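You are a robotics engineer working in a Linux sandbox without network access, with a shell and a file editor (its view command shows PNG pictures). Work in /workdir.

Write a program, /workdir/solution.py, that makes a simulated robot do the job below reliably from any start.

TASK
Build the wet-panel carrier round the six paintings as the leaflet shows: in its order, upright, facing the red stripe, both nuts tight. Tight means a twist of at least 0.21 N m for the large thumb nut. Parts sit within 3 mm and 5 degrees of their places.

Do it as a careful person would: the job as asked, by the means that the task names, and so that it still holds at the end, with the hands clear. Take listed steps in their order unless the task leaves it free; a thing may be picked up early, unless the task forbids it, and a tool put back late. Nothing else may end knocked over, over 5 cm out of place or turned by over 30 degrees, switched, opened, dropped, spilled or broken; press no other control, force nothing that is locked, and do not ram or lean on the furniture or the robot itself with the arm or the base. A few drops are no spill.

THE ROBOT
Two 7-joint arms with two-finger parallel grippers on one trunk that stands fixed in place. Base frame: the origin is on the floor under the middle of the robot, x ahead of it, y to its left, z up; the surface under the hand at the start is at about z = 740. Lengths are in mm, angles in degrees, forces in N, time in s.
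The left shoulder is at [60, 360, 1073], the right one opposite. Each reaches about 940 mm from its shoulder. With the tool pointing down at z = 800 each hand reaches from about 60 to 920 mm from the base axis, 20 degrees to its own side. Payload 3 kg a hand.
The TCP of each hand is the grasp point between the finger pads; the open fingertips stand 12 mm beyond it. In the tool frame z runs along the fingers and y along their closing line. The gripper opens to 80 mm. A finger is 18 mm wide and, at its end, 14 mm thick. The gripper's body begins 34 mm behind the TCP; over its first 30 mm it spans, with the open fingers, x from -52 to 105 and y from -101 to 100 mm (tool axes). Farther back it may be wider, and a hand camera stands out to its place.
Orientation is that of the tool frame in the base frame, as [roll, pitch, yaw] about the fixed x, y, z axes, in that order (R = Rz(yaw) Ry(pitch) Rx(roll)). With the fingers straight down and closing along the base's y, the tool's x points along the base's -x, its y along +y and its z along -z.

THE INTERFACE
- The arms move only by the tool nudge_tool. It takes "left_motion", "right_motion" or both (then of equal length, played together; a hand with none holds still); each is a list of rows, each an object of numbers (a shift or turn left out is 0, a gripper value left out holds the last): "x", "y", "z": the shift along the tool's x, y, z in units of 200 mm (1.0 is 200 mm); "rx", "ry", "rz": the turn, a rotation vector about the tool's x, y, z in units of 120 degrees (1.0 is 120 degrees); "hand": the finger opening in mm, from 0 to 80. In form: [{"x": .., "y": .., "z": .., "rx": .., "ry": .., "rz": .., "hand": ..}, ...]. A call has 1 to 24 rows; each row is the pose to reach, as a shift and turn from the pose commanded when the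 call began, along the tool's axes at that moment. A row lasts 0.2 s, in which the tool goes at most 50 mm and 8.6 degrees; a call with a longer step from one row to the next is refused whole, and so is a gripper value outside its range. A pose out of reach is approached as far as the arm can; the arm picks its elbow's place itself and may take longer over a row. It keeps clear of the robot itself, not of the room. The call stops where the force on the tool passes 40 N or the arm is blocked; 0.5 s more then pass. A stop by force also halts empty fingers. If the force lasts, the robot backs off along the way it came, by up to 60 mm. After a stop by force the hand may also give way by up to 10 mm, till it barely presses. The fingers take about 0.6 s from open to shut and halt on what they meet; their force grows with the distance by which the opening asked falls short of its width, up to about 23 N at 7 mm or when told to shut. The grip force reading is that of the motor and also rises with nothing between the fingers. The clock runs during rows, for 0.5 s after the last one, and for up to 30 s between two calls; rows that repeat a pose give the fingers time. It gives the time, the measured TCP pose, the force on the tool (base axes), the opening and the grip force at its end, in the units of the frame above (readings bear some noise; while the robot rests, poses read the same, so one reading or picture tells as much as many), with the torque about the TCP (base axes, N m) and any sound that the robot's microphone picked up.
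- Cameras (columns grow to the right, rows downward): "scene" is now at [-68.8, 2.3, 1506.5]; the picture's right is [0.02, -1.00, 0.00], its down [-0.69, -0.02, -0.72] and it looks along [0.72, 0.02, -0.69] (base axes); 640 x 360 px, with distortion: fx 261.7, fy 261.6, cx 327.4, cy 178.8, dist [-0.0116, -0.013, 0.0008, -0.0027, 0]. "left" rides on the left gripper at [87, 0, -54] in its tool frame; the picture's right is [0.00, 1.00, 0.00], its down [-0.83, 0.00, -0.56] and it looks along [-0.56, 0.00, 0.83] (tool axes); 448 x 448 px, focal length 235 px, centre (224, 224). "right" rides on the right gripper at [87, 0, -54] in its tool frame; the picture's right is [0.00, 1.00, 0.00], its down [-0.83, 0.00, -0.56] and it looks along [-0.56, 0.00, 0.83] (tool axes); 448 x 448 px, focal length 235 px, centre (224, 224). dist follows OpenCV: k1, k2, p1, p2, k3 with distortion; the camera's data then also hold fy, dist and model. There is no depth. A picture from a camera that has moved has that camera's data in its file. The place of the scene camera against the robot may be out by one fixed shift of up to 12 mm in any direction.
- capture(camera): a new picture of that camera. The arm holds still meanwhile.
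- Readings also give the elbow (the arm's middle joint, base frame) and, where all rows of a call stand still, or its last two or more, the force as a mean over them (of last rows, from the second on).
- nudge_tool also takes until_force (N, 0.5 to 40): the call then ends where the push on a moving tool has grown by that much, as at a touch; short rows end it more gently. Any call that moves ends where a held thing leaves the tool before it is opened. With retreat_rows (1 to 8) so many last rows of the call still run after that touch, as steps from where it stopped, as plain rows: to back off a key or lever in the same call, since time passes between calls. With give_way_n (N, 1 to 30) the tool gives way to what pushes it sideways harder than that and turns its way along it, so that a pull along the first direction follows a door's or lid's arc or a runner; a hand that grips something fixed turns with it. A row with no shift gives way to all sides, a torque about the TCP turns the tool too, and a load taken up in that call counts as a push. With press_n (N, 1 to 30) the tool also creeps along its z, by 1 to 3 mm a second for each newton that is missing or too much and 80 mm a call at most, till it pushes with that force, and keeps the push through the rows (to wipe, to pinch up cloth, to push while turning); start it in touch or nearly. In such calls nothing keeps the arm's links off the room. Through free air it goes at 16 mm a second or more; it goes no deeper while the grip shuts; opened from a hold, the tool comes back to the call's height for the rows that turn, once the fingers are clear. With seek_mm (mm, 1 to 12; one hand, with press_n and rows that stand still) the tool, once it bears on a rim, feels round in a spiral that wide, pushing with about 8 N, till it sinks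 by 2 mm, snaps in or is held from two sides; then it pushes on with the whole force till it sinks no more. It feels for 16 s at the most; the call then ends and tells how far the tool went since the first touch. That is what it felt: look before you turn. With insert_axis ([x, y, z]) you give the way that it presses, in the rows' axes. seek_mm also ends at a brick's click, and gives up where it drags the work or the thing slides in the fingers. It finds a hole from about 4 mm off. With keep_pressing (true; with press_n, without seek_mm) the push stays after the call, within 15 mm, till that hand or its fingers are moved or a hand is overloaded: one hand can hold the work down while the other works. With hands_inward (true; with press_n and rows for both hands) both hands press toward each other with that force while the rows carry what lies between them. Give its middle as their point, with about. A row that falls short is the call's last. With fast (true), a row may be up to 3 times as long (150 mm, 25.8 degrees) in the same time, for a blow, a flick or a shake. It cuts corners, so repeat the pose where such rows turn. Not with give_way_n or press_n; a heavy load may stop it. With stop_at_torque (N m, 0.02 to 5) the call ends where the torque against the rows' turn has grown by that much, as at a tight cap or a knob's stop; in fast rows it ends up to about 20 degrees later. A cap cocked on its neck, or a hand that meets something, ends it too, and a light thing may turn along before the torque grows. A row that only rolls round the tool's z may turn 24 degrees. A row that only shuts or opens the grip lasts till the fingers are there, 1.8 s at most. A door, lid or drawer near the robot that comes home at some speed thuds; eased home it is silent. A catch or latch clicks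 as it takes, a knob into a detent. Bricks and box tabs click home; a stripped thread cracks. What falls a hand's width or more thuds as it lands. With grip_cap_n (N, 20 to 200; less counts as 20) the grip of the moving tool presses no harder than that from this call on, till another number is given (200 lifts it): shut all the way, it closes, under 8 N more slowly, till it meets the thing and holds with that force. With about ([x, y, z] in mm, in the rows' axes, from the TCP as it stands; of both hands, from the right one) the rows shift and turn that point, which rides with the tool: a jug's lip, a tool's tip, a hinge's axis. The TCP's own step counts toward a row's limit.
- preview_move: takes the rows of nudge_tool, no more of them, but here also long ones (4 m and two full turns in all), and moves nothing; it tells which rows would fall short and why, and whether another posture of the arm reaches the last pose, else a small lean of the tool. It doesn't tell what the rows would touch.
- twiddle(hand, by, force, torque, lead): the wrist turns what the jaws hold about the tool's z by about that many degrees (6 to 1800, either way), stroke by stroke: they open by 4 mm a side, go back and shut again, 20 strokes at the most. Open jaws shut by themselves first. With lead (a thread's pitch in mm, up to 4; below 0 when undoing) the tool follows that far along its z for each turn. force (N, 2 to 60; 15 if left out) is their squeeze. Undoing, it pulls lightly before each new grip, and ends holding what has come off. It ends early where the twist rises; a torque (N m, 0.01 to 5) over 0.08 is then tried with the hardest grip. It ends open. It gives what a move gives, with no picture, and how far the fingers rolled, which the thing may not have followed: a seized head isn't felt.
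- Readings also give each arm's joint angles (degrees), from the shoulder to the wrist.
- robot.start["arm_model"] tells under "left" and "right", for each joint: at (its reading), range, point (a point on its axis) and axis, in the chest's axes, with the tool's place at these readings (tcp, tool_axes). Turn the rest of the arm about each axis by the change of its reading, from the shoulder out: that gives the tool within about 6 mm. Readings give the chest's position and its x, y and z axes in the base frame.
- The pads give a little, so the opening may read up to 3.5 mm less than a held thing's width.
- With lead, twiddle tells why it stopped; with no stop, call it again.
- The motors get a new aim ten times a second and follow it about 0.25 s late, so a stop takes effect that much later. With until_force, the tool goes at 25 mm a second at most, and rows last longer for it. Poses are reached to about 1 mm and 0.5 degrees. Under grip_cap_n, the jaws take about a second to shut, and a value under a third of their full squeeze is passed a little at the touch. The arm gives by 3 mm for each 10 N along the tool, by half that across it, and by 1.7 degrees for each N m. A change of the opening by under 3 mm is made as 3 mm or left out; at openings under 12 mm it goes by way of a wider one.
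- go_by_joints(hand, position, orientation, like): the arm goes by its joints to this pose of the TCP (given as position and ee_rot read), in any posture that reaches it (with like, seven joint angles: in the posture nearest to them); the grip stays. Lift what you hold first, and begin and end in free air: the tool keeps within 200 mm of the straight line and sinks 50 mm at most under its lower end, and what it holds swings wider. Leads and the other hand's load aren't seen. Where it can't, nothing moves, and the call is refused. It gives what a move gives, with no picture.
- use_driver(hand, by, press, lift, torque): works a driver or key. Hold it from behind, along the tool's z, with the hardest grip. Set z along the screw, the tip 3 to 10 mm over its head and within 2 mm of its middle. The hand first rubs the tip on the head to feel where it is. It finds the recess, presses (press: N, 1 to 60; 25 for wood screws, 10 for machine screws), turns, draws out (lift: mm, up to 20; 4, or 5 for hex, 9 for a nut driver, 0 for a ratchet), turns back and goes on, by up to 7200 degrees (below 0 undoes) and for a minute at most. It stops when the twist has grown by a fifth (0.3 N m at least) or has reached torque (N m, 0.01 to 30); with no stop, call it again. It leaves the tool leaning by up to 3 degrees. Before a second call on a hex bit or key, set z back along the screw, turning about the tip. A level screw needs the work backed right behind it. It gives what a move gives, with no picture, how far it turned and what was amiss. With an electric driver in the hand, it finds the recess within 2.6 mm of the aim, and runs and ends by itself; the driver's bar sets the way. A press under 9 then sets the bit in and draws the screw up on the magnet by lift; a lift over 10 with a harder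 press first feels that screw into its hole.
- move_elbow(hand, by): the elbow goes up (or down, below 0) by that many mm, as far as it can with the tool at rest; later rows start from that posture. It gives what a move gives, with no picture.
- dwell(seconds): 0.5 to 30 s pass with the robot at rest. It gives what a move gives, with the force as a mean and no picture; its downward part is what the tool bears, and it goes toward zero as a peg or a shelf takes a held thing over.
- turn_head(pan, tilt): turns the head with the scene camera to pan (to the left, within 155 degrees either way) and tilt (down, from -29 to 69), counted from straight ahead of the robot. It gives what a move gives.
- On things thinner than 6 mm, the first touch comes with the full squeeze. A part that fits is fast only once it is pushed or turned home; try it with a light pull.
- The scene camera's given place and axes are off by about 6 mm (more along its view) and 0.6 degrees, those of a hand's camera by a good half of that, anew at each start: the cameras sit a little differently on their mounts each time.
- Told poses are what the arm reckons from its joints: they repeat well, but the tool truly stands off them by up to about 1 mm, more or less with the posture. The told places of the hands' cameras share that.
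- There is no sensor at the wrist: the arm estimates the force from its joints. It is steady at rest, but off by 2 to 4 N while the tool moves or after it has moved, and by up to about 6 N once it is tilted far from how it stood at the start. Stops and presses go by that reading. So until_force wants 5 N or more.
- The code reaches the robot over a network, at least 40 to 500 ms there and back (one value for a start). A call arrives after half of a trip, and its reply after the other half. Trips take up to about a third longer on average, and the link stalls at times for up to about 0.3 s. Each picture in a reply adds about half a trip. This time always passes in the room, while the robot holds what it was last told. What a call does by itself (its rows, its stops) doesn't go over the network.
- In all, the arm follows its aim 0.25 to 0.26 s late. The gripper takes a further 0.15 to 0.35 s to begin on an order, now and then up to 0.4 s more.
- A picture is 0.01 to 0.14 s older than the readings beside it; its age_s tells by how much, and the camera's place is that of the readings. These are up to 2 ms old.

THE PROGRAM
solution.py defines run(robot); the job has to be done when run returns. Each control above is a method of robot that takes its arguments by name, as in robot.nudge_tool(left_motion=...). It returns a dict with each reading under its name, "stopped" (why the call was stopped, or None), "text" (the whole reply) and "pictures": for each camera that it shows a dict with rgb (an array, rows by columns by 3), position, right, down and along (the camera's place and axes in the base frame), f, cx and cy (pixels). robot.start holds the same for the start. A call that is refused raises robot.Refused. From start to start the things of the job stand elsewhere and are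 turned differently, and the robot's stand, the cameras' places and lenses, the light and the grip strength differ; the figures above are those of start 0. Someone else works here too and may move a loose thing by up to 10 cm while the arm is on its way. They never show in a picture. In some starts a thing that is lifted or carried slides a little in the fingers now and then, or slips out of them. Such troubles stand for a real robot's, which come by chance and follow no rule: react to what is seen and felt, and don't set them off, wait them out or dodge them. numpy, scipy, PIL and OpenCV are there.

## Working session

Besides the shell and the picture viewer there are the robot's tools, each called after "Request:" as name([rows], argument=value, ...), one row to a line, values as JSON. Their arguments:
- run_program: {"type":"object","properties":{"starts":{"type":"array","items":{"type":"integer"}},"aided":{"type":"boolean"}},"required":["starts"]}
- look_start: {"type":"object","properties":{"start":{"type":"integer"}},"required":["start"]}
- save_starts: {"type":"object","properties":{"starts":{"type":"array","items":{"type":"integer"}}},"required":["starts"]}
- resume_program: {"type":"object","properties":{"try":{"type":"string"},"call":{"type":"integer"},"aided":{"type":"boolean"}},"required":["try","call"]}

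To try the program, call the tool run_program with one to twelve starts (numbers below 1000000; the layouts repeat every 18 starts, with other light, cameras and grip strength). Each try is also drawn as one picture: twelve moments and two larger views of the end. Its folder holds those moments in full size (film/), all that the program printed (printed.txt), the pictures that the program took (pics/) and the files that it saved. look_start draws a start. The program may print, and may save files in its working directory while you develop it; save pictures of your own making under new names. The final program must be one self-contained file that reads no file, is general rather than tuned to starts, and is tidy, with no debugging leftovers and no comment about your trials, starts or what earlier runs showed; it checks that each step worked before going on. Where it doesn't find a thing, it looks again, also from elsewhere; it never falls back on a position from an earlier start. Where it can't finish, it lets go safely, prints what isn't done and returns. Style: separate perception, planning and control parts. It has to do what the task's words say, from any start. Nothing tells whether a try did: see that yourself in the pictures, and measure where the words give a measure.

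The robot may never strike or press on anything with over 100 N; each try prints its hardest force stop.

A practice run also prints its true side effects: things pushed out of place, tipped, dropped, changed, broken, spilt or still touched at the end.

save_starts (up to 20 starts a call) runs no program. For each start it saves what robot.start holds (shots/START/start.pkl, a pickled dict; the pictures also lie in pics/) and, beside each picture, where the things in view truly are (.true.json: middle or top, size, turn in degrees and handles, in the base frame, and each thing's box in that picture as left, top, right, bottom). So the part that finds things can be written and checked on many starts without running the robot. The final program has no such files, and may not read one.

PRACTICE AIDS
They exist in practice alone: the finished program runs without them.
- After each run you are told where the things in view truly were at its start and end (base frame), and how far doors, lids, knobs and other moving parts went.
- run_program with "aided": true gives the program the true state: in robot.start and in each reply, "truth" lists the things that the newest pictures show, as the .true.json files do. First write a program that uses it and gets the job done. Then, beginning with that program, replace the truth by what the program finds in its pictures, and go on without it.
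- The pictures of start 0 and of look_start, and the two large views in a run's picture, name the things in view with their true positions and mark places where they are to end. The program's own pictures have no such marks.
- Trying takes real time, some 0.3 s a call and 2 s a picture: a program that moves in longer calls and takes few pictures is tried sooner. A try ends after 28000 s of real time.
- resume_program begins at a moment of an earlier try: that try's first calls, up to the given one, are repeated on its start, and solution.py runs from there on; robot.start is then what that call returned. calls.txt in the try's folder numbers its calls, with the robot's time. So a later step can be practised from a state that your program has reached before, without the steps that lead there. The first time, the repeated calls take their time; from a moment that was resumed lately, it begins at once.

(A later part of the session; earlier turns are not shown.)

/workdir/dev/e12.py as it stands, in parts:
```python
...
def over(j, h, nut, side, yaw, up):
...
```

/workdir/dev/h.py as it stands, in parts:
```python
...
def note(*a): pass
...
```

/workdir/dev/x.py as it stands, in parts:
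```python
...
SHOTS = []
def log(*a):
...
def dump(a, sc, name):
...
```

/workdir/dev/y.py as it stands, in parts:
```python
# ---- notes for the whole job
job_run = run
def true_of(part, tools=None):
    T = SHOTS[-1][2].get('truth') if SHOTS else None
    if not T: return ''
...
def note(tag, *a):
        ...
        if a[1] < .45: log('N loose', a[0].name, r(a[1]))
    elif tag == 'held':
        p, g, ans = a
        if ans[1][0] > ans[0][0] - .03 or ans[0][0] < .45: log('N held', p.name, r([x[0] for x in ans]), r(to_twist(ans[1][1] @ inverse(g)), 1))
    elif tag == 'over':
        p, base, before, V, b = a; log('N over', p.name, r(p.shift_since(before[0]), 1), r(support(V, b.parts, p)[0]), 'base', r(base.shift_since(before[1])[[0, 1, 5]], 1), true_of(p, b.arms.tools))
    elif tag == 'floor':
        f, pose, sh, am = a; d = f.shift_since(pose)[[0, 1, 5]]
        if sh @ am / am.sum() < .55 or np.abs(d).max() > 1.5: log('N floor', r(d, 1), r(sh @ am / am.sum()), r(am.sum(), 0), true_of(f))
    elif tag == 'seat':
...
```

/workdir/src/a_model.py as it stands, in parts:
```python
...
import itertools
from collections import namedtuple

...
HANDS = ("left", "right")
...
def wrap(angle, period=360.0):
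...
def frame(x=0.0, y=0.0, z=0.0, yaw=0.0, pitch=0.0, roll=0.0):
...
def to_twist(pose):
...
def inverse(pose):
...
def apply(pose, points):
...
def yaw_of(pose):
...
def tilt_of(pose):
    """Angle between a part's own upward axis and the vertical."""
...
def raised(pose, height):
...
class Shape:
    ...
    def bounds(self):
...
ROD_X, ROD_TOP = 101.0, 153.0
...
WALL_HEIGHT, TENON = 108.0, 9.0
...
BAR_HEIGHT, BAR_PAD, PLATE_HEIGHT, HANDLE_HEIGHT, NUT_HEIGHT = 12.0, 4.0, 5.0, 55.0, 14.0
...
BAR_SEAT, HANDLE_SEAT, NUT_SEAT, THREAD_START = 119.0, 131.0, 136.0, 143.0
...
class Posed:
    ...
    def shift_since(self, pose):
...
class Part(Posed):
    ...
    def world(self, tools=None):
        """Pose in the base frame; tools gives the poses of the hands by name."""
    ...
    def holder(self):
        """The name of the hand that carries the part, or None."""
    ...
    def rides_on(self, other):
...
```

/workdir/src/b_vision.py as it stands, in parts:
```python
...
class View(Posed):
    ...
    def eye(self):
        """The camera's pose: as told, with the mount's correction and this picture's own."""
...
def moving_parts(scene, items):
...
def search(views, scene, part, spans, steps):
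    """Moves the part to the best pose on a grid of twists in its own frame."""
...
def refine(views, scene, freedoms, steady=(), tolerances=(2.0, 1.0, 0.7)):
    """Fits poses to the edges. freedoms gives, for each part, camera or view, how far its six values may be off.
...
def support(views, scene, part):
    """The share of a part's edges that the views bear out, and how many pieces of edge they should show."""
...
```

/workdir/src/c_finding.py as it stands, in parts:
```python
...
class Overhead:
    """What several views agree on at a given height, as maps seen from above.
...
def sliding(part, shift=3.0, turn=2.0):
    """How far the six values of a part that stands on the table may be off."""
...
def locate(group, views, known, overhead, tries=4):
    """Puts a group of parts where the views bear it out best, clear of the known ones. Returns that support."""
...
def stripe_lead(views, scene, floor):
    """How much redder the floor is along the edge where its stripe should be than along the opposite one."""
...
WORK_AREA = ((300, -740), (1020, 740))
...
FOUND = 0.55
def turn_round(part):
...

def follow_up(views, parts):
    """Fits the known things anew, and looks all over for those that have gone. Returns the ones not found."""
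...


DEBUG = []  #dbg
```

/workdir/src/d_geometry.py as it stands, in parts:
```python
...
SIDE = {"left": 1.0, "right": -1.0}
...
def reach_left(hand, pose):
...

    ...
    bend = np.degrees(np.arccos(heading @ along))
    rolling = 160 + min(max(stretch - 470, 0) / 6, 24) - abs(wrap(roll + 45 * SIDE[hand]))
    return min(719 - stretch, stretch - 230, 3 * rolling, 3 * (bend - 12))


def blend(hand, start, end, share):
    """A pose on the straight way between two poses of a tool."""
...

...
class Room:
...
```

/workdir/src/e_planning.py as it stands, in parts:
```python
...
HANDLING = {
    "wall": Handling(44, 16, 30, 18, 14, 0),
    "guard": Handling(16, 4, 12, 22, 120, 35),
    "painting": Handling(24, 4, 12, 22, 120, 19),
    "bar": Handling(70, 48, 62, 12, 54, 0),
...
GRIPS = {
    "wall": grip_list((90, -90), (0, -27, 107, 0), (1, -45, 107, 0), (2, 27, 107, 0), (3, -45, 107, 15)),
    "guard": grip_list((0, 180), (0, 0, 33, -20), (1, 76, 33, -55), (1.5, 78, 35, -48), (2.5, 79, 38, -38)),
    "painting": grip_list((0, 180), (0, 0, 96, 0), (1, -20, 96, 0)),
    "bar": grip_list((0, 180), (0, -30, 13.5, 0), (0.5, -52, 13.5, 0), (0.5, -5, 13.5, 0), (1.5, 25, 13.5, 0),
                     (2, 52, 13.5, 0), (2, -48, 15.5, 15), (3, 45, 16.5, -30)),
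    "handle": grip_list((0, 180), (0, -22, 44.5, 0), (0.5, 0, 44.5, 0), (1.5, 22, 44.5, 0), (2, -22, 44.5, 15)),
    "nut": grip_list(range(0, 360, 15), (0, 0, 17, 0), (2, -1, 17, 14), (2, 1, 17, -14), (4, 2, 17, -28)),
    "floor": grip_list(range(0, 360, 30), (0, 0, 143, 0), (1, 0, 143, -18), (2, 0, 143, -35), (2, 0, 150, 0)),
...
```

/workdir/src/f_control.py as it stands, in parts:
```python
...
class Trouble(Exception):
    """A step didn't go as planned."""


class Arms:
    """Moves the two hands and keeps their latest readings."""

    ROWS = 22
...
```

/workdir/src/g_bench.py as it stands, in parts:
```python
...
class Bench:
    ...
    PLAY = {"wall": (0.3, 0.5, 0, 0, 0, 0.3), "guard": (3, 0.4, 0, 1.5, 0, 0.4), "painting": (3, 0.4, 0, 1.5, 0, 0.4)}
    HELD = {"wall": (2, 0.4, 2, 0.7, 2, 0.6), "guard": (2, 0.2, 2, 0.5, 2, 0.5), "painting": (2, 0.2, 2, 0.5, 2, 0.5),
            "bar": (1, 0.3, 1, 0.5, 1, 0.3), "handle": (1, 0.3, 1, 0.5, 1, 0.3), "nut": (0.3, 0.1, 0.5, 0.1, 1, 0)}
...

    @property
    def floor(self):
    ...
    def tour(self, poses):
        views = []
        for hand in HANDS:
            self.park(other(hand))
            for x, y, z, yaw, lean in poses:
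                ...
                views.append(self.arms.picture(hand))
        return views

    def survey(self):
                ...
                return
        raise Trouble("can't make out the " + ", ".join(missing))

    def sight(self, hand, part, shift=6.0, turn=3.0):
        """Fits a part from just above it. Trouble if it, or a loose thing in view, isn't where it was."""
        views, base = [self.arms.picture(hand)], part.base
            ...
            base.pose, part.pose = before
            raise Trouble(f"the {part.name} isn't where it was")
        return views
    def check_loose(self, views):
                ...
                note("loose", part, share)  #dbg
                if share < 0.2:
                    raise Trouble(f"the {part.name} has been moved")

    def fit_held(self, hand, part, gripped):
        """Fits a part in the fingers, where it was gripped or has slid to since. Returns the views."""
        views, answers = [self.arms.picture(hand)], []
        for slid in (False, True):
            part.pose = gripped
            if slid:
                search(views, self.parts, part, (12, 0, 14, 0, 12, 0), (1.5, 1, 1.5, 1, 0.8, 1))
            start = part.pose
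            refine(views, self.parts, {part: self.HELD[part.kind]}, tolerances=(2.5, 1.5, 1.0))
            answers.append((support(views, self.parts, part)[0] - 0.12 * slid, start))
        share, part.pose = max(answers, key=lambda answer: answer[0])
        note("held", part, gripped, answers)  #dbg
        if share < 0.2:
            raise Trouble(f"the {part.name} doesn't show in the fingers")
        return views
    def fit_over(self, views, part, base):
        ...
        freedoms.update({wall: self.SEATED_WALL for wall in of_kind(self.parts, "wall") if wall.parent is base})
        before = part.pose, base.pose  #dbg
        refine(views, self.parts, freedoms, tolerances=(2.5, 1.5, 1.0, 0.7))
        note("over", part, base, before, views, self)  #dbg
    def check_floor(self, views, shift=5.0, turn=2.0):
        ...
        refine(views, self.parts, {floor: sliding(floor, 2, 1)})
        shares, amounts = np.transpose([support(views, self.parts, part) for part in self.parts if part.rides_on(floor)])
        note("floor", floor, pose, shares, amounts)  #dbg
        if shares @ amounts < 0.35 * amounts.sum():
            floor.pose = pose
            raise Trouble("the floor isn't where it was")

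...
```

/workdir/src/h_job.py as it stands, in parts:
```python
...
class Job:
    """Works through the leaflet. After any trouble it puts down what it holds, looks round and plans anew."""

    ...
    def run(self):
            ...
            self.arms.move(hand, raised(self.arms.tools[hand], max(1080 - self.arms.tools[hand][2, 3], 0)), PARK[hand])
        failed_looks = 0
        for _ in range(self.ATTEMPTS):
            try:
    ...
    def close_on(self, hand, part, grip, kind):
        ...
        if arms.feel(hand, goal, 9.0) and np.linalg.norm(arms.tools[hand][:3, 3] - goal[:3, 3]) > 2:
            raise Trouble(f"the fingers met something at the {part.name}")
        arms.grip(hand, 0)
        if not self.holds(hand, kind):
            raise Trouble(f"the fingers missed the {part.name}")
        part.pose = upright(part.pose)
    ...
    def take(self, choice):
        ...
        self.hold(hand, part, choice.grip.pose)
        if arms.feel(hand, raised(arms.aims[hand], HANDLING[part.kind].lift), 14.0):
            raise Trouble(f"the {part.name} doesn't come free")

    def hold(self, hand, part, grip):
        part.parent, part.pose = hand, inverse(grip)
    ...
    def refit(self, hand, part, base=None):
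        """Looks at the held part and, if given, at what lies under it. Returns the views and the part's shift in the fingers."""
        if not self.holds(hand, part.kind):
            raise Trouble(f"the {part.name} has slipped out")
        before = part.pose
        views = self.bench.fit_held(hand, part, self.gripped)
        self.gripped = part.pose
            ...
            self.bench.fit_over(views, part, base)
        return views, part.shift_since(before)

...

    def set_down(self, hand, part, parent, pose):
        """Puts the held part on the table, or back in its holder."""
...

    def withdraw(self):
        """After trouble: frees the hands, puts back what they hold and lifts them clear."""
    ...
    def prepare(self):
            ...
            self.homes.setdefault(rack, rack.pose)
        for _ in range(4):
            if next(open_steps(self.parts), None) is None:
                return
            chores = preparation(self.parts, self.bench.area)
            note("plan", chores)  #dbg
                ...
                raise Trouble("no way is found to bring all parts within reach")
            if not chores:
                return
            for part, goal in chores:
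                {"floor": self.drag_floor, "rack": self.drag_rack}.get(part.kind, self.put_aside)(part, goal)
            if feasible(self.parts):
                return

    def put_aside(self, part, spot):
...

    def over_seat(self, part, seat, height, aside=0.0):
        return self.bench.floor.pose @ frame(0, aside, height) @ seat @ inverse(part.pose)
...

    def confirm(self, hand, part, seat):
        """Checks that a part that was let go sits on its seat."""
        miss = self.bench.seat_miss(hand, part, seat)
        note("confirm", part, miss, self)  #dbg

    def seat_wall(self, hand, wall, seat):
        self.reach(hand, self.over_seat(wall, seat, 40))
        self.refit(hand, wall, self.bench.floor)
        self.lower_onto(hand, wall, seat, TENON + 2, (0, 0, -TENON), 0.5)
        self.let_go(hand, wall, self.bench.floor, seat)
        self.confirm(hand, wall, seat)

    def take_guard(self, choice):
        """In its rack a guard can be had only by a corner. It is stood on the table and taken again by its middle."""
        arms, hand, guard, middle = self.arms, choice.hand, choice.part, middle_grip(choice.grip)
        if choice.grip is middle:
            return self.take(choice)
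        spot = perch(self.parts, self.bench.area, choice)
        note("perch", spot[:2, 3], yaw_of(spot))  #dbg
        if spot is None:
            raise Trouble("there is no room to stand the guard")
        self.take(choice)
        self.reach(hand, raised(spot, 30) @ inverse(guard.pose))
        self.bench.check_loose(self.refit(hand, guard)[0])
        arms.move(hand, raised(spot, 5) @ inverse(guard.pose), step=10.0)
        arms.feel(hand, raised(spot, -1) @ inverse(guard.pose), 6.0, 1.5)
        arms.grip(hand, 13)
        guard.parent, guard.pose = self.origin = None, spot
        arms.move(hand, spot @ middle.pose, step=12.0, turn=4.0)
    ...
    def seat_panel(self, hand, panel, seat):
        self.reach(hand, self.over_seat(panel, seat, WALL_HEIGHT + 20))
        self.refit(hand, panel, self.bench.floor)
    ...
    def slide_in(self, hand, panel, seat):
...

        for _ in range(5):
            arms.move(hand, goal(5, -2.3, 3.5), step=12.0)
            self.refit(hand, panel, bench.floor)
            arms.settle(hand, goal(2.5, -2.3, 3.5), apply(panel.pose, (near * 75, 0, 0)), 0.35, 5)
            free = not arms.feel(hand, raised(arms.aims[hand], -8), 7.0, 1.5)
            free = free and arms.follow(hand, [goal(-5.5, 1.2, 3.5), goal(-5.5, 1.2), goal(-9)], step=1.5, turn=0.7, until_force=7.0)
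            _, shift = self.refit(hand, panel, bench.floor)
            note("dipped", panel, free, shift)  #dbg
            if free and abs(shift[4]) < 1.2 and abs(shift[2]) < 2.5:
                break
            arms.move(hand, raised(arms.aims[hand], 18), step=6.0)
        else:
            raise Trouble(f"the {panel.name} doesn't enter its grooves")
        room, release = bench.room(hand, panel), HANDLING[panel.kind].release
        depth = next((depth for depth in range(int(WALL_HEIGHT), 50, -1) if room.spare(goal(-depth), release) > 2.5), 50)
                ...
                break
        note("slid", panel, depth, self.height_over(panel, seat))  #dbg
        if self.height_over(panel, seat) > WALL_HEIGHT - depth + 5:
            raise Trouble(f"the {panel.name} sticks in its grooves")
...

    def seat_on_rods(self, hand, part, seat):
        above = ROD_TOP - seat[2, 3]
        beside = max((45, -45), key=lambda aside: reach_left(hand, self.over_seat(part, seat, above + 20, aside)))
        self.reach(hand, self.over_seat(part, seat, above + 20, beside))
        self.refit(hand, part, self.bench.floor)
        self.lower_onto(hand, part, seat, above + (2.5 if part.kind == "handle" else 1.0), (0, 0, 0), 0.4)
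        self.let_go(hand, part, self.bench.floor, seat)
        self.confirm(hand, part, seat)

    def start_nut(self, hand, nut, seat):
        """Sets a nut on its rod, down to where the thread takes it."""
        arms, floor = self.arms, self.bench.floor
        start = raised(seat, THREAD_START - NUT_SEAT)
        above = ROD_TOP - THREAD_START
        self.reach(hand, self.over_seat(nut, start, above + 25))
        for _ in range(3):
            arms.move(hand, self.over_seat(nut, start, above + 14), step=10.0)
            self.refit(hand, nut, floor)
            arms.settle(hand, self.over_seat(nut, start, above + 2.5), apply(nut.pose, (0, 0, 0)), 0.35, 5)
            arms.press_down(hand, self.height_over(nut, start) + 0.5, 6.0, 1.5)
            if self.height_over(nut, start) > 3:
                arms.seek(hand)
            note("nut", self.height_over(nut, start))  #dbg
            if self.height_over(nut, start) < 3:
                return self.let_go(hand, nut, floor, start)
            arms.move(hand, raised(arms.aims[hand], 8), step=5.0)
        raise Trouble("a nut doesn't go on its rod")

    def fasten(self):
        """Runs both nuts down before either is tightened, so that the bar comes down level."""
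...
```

```bash
cd /workdir; python - <<'EOF'
def sub(p, *pairs):
    s=open(p).read()
    for a,b in pairs:
        if isinstance(a,tuple): a=s[s.index(a[0]):s.index(a[1])]
        assert a in s, a
        s=s.replace(a,b)
    open(p,'w').write(s)

sub('src/e_planning.py',
 ('"guard": Handling(16, 4, 12, 22, 120, 35)','"guard": Handling(16, 4, 12, 22, 120, 35)'),
 ('"painting": Handling(24, 4, 12, 22, 120, 19)','"painting": Handling(24, 4, 12, 22, 120, 35)'),
 (('    "wall": grip_list(','    "bar": grip_list('),
'''    "wall": grip_list((90, -90), (0, -36, 88, 0), (1, -50, 88, 0), (2, 36, 88, 0), (3, -27, 107, 0), (4, -45, 100, 15)),
    "guard": grip_list((0, 180), (0, 0, 22, -20), (1, 71, 30, -55), (1.5, 76, 33, -55), (2, 78, 35, -48), (3, 79, 38, -38)),
    "painting": grip_list((0, 180), (0, 0, 80, 0), (1, -20, 80, 0)),
'''),
 ('(0, -22, 44.5, 0), (0.5, 0, 44.5, 0), (1.5, 22, 44.5, 0), (2, -22, 44.5, 15)','(0, -15, 42, 0), (0.5, 0, 42, 0), (1, -22, 42, 0), (1.5, 22, 42, 0), (2, -22, 42, 15)'),
 ('(0, 0, 17, 0), (2, -1, 17, 14), (2, 1, 17, -14), (4, 2, 17, -28)','(0, 0, 14, 0), (2, -1, 16, 14), (2, 1, 16, -14), (4, 2, 17, -28)'),
)

sub('src/d_geometry.py',
 (('    rolling = 160 + min(','def blend('),
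'''    beyond = abs(wrap(roll + 45 * SIDE[hand])) - 160
    rolling = min(max(stretch - 470, 0) / 6, 24) - beyond
    return min(719 - stretch - 1.5 * max(beyond, 0), stretch - 230, 3 * rolling, 3 * (bend - 12))


'''))

sub('src/f_control.py',
 ('''    """A step didn't go as planned."""
''','''    """A step didn't go as planned."""


class Missing(Trouble):
    """A thing isn't where it was last seen."""
'''))

sub('src/c_finding.py',
 (('def follow_up(','DEBUG = []'),
'''def joint_support(views, scene, parts):
    """The share of the edges of all these parts that the views bear out."""
    shares, amounts = np.transpose([support(views, scene, part) for part in parts])
    return shares @ amounts / max(amounts.sum(), 1.0)


def follow_up(views, parts):
    """Fits the known things anew, and looks all over for those that have gone. Returns the ones not found."""
    gone = []
    for base in [part for part in parts if part.parent is None and part.kind != "leaflet"]:
        group, pose = [base] + [part for part in parts if part.base is base and part is not base], base.pose
        search(views, parts, base, sliding(base, 9, 5), (1.2, 1.2, 1, 1, 1, 1))
        refine(views, parts, {base: sliding(base)}, tolerances=(1.5, 1.0))
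        DEBUG.append(("follow", base.kind, joint_support(views, parts, group)))  #dbg
        if joint_support(views, parts, group) < FOUND:
            base.pose = pose
            gone.append(group)
    for group in list(gone):
        known, pose = [part for part in parts if not any(part in missing for missing in gone)], group[0].pose
        locate(group, views, known, Overhead(views, WORK_AREA, known))
        if joint_support(views, known + group, group) < FOUND:
            group[0].pose = pose
            continue
        gone.remove(group)
        if group[0].kind == "floor" and stripe_lead(views, parts, group[0]) < 0:
            turn_round(group[0])
    return [group[0] for group in gone]


'''))

sub('src/g_bench.py',
 ('''    HELD = {"wall": (2, 0.4, 2, 0.7, 2, 0.6), "guard": (2, 0.2, 2, 0.5, 2, 0.5), "painting": (2, 0.2, 2, 0.5, 2, 0.5),''',
  '''    HELD = {"wall": (2, 0.4, 2, 0.7, 2, 0.6), "guard": (1.5, 0.2, 2, 0.5, 1.5, 0.5), "painting": (1.2, 0.2, 3, 0.5, 1.2, 0.5),'''),
 ('''raise Trouble("can't make out the "''','''raise Missing("can't make out the "'''),
 ('''raise Trouble(f"the {part.name} isn't where it was")''','''raise Missing(f"the {part.name} isn't where it was")'''),
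 ('''raise Trouble(f"the {part.name} has been moved")''','''raise Missing(f"the {part.name} has been moved")'''),
 ('''raise Trouble("the floor isn't where it was")''','''raise Missing("the floor isn't where it was")'''),
 ('Trouble if it, or a loose thing in view, isn\'t where it was.','Trouble if it isn\'t where it was.'),
 (('        views, answers = [self.arms.picture(hand)], []\n        for slid','        if share < 0.2:\n            raise Trouble(f"the {part.name} doesn'),
'''        views, answers = [self.arms.picture(hand)], []
        down = -self.arms.tools[hand][2, :3]
        for sunk, turned in [(sunk, False) for sunk in range(0, 22, 3)] + [(0, True), (10, True)]:
            part.pose = frame(*sunk * down) @ gripped
            for _ in range(2 * turned):
                search(views, self.parts, part, (9, 0, 9, 0, 12, 0), (1.5, 1, 1.5, 1, 0.8, 1))
            start = part.pose
            refine(views, self.parts, {part: self.HELD[part.kind]}, tolerances=(2.5, 1.5, 1.0))
            answers.append((support(views, self.parts, part)[0] - (0.12 if turned else 0.04 * (sunk > 0)), start, part.pose))
        share, part.pose, _ = max(answers, key=lambda answer: answer[0])
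        note("held", part, gripped, answers, self)  #dbg
'''),
 (('        shares, amounts = np.transpose([support(views, self.parts, part) for part in self.parts if part.rides_on(floor)])','            floor.pose = pose\n'),
'''        share = joint_support(views, self.parts, moving_parts(self.parts, [floor]))
        note("floor", floor, pose, share)  #dbg
        if share < 0.35:
'''),
)

sub('src/h_job.py',
 (('    """Works through the leaflet.','    @property'),
'''    """Works through the leaflet. After trouble it puts back what it holds and tries again, if need be after a new look round."""

    ATTEMPTS, TRIES_OF_A_STEP = 25, 6

    def __init__(self, robot):
        self.arms = Arms(robot)
        self.bench = Bench(self.arms)
        self.homes, self.tight, self.prepared = {}, set(), False
        self.origin = self.gripped = None

'''),
 (('        failed_looks = 0\n        for _ in','        for hand in HANDS:\n            self.bench.park(hand)'),
'''        failures, failed_looks, unsure = Counter(), 0, True
        for _ in range(self.ATTEMPTS):
            try:
                if unsure:
                    failed_looks += 1
                    self.bench.survey()
                    failed_looks = 0
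                self.prepare()
                self.assemble()
                self.fasten()
                break
            except (Trouble, self.arms.robot.Refused) as trouble:
                print("Trouble:", trouble)
                note("trouble", trouble)  #dbg
                self.withdraw()
                step = sum(part.base.kind == "floor" for part in self.parts)
                failures[step] += 1
                unsure = isinstance(trouble, Missing) or failed_looks > 0 or failures[step] % 2 == 0
                if failed_looks > 1 or failures[step] == self.TRIES_OF_A_STEP:
                    break
'''),
 ('''raise Trouble(f"the fingers missed the {part.name}")''','''raise Missing(f"the fingers missed the {part.name}")'''),
 ('''raise Trouble(f"the fingers met something at the {part.name}")''','''raise Missing(f"the fingers met something at the {part.name}")'''),
 (('        if arms.feel(hand, raised(arms.aims[hand], HANDLING[part.kind].lift), 14.0):','    def hold('),
'''        stuck = arms.feel(hand, raised(arms.aims[hand], HANDLING[part.kind].lift), 14.0)
        self.refit(hand, part)
        if stuck:
            raise Trouble(f"the {part.name} doesn't come free")
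        slide = to_twist(part.pose @ choice.grip.pose)
        if part.kind in SMALL and (slide[2] > 4 or abs(slide[4]) > 7):
            raise Trouble(f"the {part.name} has slid toward the fingertips")

'''),
 (('        """Looks at the held part and, if given','        if not self.holds(hand, part.kind):\n            raise Trouble(f"the {part.name} has slipped'),
  '''        """Looks at the held part and, if given, at what lies under it. Returns the views."""\n'''),
 ('        before = part.pose\n        views = self.bench.fit_held','        views = self.bench.fit_held'),
 ('        return views, part.shift_since(before)','        return views'),
 ('self.bench.check_loose(self.refit(hand, guard)[0])','self.bench.check_loose(self.refit(hand, guard))'),
 (('    def set_down(','    def withdraw('),
'''    def over(self, part, base, pose, height, aside=(0, 0)):
        """The tool's pose that holds a part at a height over a pose on a base, or on the table if the base is None."""
        return (base.world() if base else np.eye(4)) @ frame(*aside, height) @ pose @ inverse(part.pose)

    def height_over(self, part, base, pose):
        return (self.arms.tools[part.parent] - self.over(part, base, pose, 0))[2, 3]

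    def lower_onto(self, hand, part, base, pose, height, tolerance):
        """Lowers a part from a height to a pose on a base, with a fresh look and a slightly different aim at each try."""
        arms, foot = self.arms, (0, 0, part.shape.bounds[0][2])
        for aside in ((0, 0), (0, 0), (0.7, 0.7), (-0.7, -0.7), (0.7, -0.7), (-0.7, 0.7)):
            arms.move(hand, self.over(part, base, pose, height + 3), step=10.0)
            self.refit(hand, part, base)
            if base is self.bench.floor and self.bench.room(hand, part).spare(self.over(part, base, pose, 0)) < 0:
                raise Trouble(f"the {part.name} has turned too far in the fingers")
            arms.settle(hand, self.over(part, base, pose, height, aside), apply(part.pose, foot), tolerance, 5)
            arms.press_down(hand, self.height_over(part, base, pose) + 0.5, 7.0, 2.0)
            self.refit(hand, part, base)
            left = part.world(arms.tools)[2, 3] - (base.world() @ pose if base else pose)[2, 3]
            note("lowered", part, left, tilt_of(part.world(arms.tools)))  #dbg
            if left < 2.5 and tilt_of(part.world(arms.tools)) < 2.5:
                return
            arms.move(hand, raised(arms.aims[hand], height + 6 - left), step=5.0)
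        raise Trouble(f"the {part.name} doesn't go in")

    def set_down(self, hand, part, base, pose):
        """Puts the held part on the table, or back in its holder."""
        height = HANDLING[part.kind].lift - 3
        self.reach(hand, self.over(part, base, pose, height + 15))
        self.refit(hand, part, base)
        self.lower_onto(hand, part, base, pose, height, 0.4 if base else 2.0)
        self.let_go(hand, part, base, pose)

'''),
 ('''        for _ in range(4):
            if next(open_steps(self.parts), None) is None:
                return
''','''        for _ in range(4):
            if self.prepared and feasible(self.parts) or next(open_steps(self.parts), None) is None:
                return
'''),
 ('''            if not chores:
                return
            for part, goal in chores:
                {"floor": self.drag_floor, "rack": self.drag_rack}.get(part.kind, self.put_aside)(part, goal)
            if feasible(self.parts):
                return
''','''            for part, goal in chores:
                {"floor": self.drag_floor, "rack": self.drag_rack}.get(part.kind, self.put_aside)(part, goal)
            self.prepared = True
'''),
 (('    def over_seat(','    def take_guard('),
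'''    def confirm(self, hand, part, seat):
        """Checks that a part that was let go sits on its seat. If that doesn't show, it is pressed home and felt."""
        arms, floor = self.arms, self.bench.floor
        miss = self.bench.seat_miss(hand, part, seat)
        note("confirm", part, miss, self)  #dbg
        if miss < 2.2:
            return
        top = HANDLE_HEIGHT - 2 if part.kind == "handle" else part.shape.bounds[1][2]
        aside = 30 * np.sign(apply(inverse(floor.pose @ seat), arms.tools[hand][:3, 3])[1]) * (part.kind == "wall")
        goal = tool_pose(*apply(floor.pose @ seat, (0, aside, top + 12)), yaw_of(arms.tools[hand] @ DOWN))
        above = raised(goal, max(arms.aims[hand][2, 3] - goal[2, 3], 45))
        arms.move(hand, above, gap=0)
        arms.press_down(hand, above[2, 3] - goal[2, 3] + 1, 9.0, 3.0)
        proud = arms.tools[hand][2, 3] - goal[2, 3]
        note("pressed", part, proud)  #dbg
        arms.move(hand, above, step=15.0)
        if proud > 2.5:
            raise Trouble(f"the {part.name} isn't down on its seat")

    def seat_wall(self, hand, wall, seat):
        floor = self.bench.floor
        self.reach(hand, self.over(wall, floor, seat, 40))
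        self.refit(hand, wall, floor)
        self.lower_onto(hand, wall, floor, seat, TENON + 2, 0.5)
        self.let_go(hand, wall, floor, seat)
        self.confirm(hand, wall, seat)

'''),
 ('self.reach(hand, self.over_seat(panel, seat, WALL_HEIGHT + 20))','self.reach(hand, self.over(panel, self.bench.floor, seat, WALL_HEIGHT + 20))'),
 (('        for _ in range(5):\n            arms.move(hand, goal(5, -2.3','            arms.move(hand, raised(arms.aims[hand], 18)'),
'''        for _ in range(5):
            arms.move(hand, goal(5, -2.3, 3.5), step=12.0)
            self.refit(hand, panel, bench.floor)
            corner = apply(panel.pose, (near * 75, 0, 0))
            arms.settle(hand, goal(2.5, -2.3, 3.5), corner, 0.35, 5)
            free = not arms.feel(hand, raised(arms.aims[hand], -8), 7.0, 1.5)
            free = free and arms.follow(hand, [goal(-5.5, 1.2, 3.5), goal(-5.5, 1.2), goal(-9)], step=1.5, turn=0.7, until_force=7.0)
            before = panel.pose
            self.refit(hand, panel, bench.floor)
            pushed = apply(panel.pose, (near * 75, 0, 0)) - corner
            note("dipped", panel, free, panel.shift_since(before), pushed)  #dbg
            if free and abs(pushed[0]) < 1.4 and pushed[2] > -3.5:
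                break
'''),
 ('note("slid", panel, depth, self.height_over(panel, seat))  #dbg\n        if self.height_over(panel, seat) > WALL_HEIGHT - depth + 5:',
  'note("slid", panel, depth, self.height_over(panel, bench.floor, seat))  #dbg\n        if self.height_over(panel, bench.floor, seat) > WALL_HEIGHT - depth + 5:'),
 (('    def seat_on_rods(','    def fasten('),
'''    def seat_on_rods(self, hand, part, seat):
        floor, above = self.bench.floor, ROD_TOP - seat[2, 3]
        beside = [self.over(part, floor, seat, above + 20, (0, aside)) for aside in (45, -45)]
        self.reach(hand, max(beside, key=lambda pose: reach_left(hand, pose)))
        self.refit(hand, part, floor)
        self.lower_onto(hand, part, floor, seat, above + (2.5 if part.kind == "handle" else 1.0), 0.4)
        self.let_go(hand, part, floor, seat)
        self.confirm(hand, part, seat)

    def start_nut(self, hand, nut, seat):
        """Sets a nut on its rod, down to where the thread takes it."""
        arms, floor = self.arms, self.bench.floor
        start = raised(seat, THREAD_START - NUT_SEAT)
        above = ROD_TOP - THREAD_START
        self.reach(hand, self.over(nut, floor, start, above + 25))
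        for _ in range(3):
            arms.move(hand, self.over(nut, floor, start, above + 14), step=10.0)
            self.refit(hand, nut, floor)
            arms.settle(hand, self.over(nut, floor, start, above + 2.5), apply(nut.pose, (0, 0, 0)), 0.35, 5)
            arms.press_down(hand, self.height_over(nut, floor, start) + 0.5, 6.0, 1.5)
            if self.height_over(nut, floor, start) > 3:
                arms.seek(hand)
            note("nut", self.height_over(nut, floor, start))  #dbg
            if self.height_over(nut, floor, start) < 3:
                return self.let_go(hand, nut, floor, start)
            arms.move(hand, raised(arms.aims[hand], 8), step=5.0)
        raise Trouble("a nut doesn't go on its rod")

'''),
)
sub('src/a_model.py',('from collections import namedtuple','from collections import Counter, namedtuple'))
sub('dev/y.py',
 (("    elif tag == 'held':","    elif tag == 'over':"),
'''    elif tag == 'held':
        p, g, ans, b = a; k = int(np.argmax([x[0] for x in ans])); keep = p.pose; p.pose = ans[k][2]
        HELDS.append((len(SHOTS) - 1, p.kind, g, [(q.kind, q.pose, b.parts.index(q.parent) if isinstance(q.parent, Part) else q.parent, q.name) for q in b.parts], {n: c.pose for n, c in b.arms.cameras.items()})); pickle.dump(HELDS, open('helds.pkl', 'wb'))
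        log('N held' if k or ans[0][0] < .5 else 'N hold', p.name, 'k', k, r([ans[0][0], ans[k][0]]), r(to_twist(p.pose @ inverse(g))[[0, 2, 4]], 1), true_of(p, b.arms.tools)); p.pose = keep
'''),
 ("f, pose, sh, am = a; d","f, pose, sh = a; d"),
 ("if sh @ am / am.sum() < .55 or np.abs(d).max() > 1.5: log('N floor', r(d, 1), r(sh @ am / am.sum()), r(am.sum(), 0), true_of(f))","if sh < .55 or np.abs(d).max() > 1.5: log('N floor', r(d, 1), r(sh), true_of(f))"),
 ("job_run = run\n","job_run = run\nHELDS = []\n"))
EOF
grep -n "over_seat" src/*.py; cd dev; python -c "
from h import *
print(reach_left('right',frame(682.3,123,967.7,57.2,3.4,-179.9)))"; ./par.sh t29.py
```

```text
-0.5008365386279365
0 t22 ['bar', 'floor', 'rack'] ['l g1.5 173/0 t0.3', 'r g1.5 168/15 t0.4']
1 t98 ['nut'] ['r g1.5 82/0 t0.2', 'l g1.5 169/0 t0.4']
2 t11 ['bar', 'floor'] ['r g1.5 87/0 t0.2', 'l g1.5 255/15 t1.1']
3 t10 ['handle'] ['l g1.5 155/0 t0.3', 'r g1.5 87/0 t0.1']
4 t43 ['bar', 'nut', 'floor'] ['r g1.5 124/0 t0.2', 'l g1.5 129/0 t0.4']
5 t4 ['floor', 'rack'] ['r g1.5 116/0 t0.2', 'l g1.5 127/0 t0.2']
6 t8 ['floor', 'rack'] ['r g1.5 168/0 t0.2', 'l g1.5 195/15 t0.8']
7 t26 ['handle', 'bar', 'floor', 'rack'] ['r g1.5 94/-15 t0.2', 'l g1.5 114/0 t0.3']
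8 t8 ['bar', 'floor', 'rack'] ['r g1.5 91/0 t0.2', 'l g3.0 170/0 t0.3']
9 t25 [] ['r g1.5 109/0 t0.1', 'l g1.5 191/0 t0.3']
10 t87 ['bar', 'floor'] ['r g1.5 159/0 t0.2', 'l g1.5 138/0 t0.1']
11 t11 ['bar', 'floor'] ['r g1.5 110/15 t0.3', 'l g1.5 172/0 t0.3']
12 t48 ['bar', 'nut', 'floor', 'rack'] ['l g1.5 131/0 t0.2', 'r g1.5 123/15 t0.3']
13 t6 ['handle'] ['r g1.5 253/0 t0.8', 'l g1.5 165/0 t0.4']
14 t6 ['floor'] ['l g1.5 176/0 t0.3', 'r g1.5 93/0 t0.2']
15 t7 ['floor'] ['r g1.5 138/0 t0.2', 'l g1.5 192/0 t0.5']
16 t28 [] ['r g1.5 211/0 t0.5', 'l g1.5 160/0 t0.2']
17 t5 ['floor'] ['l g1.5 285/0 t1.7', 'r g1.5 122/0 t0.3']
```

```bash
cd /workdir && ls && wc -l src/*.py && cat dev/mk.sh dev/y.py dev/nofasten.py && ls runs | tail -20
```

```text
__pycache__
dev
pics
runs
shots
solution.py
src
start0
tmp
   319 src/a_model.py
   264 src/b_vision.py
   348 src/c_finding.py
   232 src/d_geometry.py
   384 src/e_planning.py
   152 src/f_control.py
   155 src/g_bench.py
   447 src/h_job.py
  2301 total
#!/bin/bash
cd /workdir; cat src/[a-z]_*.py dev/x.py "$@" > solution.py; python -m py_compile solution.py
# ---- notes for the whole job
job_run = run
HELDS = []
def true_of(part, tools=None):
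    T = SHOTS[-1][2].get('truth') if SHOTS else None
    if not T: return ''
    W = part.world(tools); lo, hi = part.shape.bounds; c = apply(W, (lo + hi) / 2)
    word = {'nut': 'nut', 'rack': 'slotted', 'stand': 'mortised'}.get(part.kind, part.kind)
    C = [t for t in T if word in t['name']]
    if not C: return 'T none'
    t = min(C, key=lambda t: np.linalg.norm(np.array(t['centre']) - c))
    return 'T d%s yaw %.1f tilt %s' % (np.round(np.array(t['centre']) - c, 1), wrap(t['yaw'] - yaw_of(W), 180), t['tilt'])
def note(tag, *a):
    r = lambda x, n=2: np.round(x, n)
    if tag == 'survey':
        log('N survey', a[0], ' '.join('%s %s' % (d[0], r(max([x[0] for x in d[1]], default=0))) if d[0] not in ('colours', 'details', 'follow', 'site') else str([r(x) if not isinstance(x, str) else x for x in d[1:]]) if d[0] in ('details', 'follow') else '' for d in DEBUG)); DEBUG.clear()
        log('N   ', [(p.name, *r([*p.pose[:2, 3], yaw_of(p.pose)], 0).astype(int).tolist()) for p in a[1].parts if p.parent is None], [to_twist(c.pose) for c in a[1].arms.cameras.values()])
    elif tag == 'sight':
        p, before, V, b = a; log('N sight', p.name, 'base', r(p.base.shift_since(before[0])[[0, 1, 5]], 1), 'own', r(p.shift_since(before[1]), 1) if p is not p.base else '', r(support(V, b.parts, p)), true_of(p))
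    elif tag == 'loose':
        if a[1] < .45: log('N loose', a[0].name, r(a[1]))
    elif tag == 'held':
        p, g, ans, b = a; k = int(np.argmax([x[0] for x in ans])); keep = p.pose; p.pose = ans[k][2]
        HELDS.append((len(SHOTS) - 1, p.kind, g, [(q.kind, q.pose, b.parts.index(q.parent) if isinstance(q.parent, Part) else q.parent, q.name) for q in b.parts], {n: c.pose for n, c in b.arms.cameras.items()})); pickle.dump(HELDS, open('helds.pkl', 'wb'))
        log('N held' if k or ans[0][0] < .5 else 'N hold', p.name, 'k', k, r([ans[0][0], ans[k][0]]), r(to_twist(p.pose @ inverse(g))[[0, 2, 4]], 1), true_of(p, b.arms.tools)); p.pose = keep
    elif tag == 'over':
        p, base, before, V, b = a; log('N over', p.name, r(p.shift_since(before[0]), 1), r(support(V, b.parts, p)[0]), 'base', r(base.shift_since(before[1])[[0, 1, 5]], 1), true_of(p, b.arms.tools))
    elif tag == 'floor':
        f, pose, sh = a; d = f.shift_since(pose)[[0, 1, 5]]
        if sh < .55 or np.abs(d).max() > 1.5: log('N floor', r(d, 1), r(sh), true_of(f))
    elif tag == 'seat':
        log('N seat', a[0].name, [(float(r(s)), r(to_twist(inverse(a[1]) @ P)[[2, 4]], 1).tolist()) for s, P in a[2]])
    elif tag == 'confirm':
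        log('N confirm', a[0].name, r(a[1], 1), true_of(a[0]))
    elif tag == 'plan':
        log('N plan', None if a[0] is None else [(c.part.name, r([*(c.goal - c.part.pose)[:2, 3], wrap(yaw_of(c.goal) - yaw_of(c.part.pose))], 0).astype(int).tolist()) for c in a[0]]); DEBUG.clear()
    elif tag == 'choice':
        c, j = a; log('N == choice', c.part.name, c.hand, r(c.cost, 1), c.grip and (c.grip.end, c.grip.cost), 'call', j.arms.robot.n); dump(j.arms, j.parts, 'c%d' % j.arms.robot.n)
    elif tag == 'nutfit':
        n, V, b = a; log('N nutfit', r(n.pose[2, 3], 1), r(support(V, b.parts, n)), true_of(n))
    elif tag == 'stroke':
        log('N stroke', a[0], a[1][2])
    elif tag == 'trouble':
        import traceback; log('N !!!! trouble', a[0], [f.name for f in traceback.extract_tb(a[0].__traceback__)][1:])
    else: log('N', tag, *[x.name if isinstance(x, Part) else r(x, 1) if isinstance(x, (float, np.ndarray)) else x for x in a])
def run(robot):
    try: job_run(Spy(robot))
    finally: save_shots()
def _nf(self): self.tight = {1, 2}
Job.fasten = _nf
Job.ATTEMPTS = 4
037_start13
038_start9
039_start9
040_start9
041_start9
042_start9
043_start9
044_start9
045_start108
045_start109
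045_start110
045_start111
045_start112
045_start113
045_start114
045_start115
045_start116
045_start118
045_start119
045_start120
```

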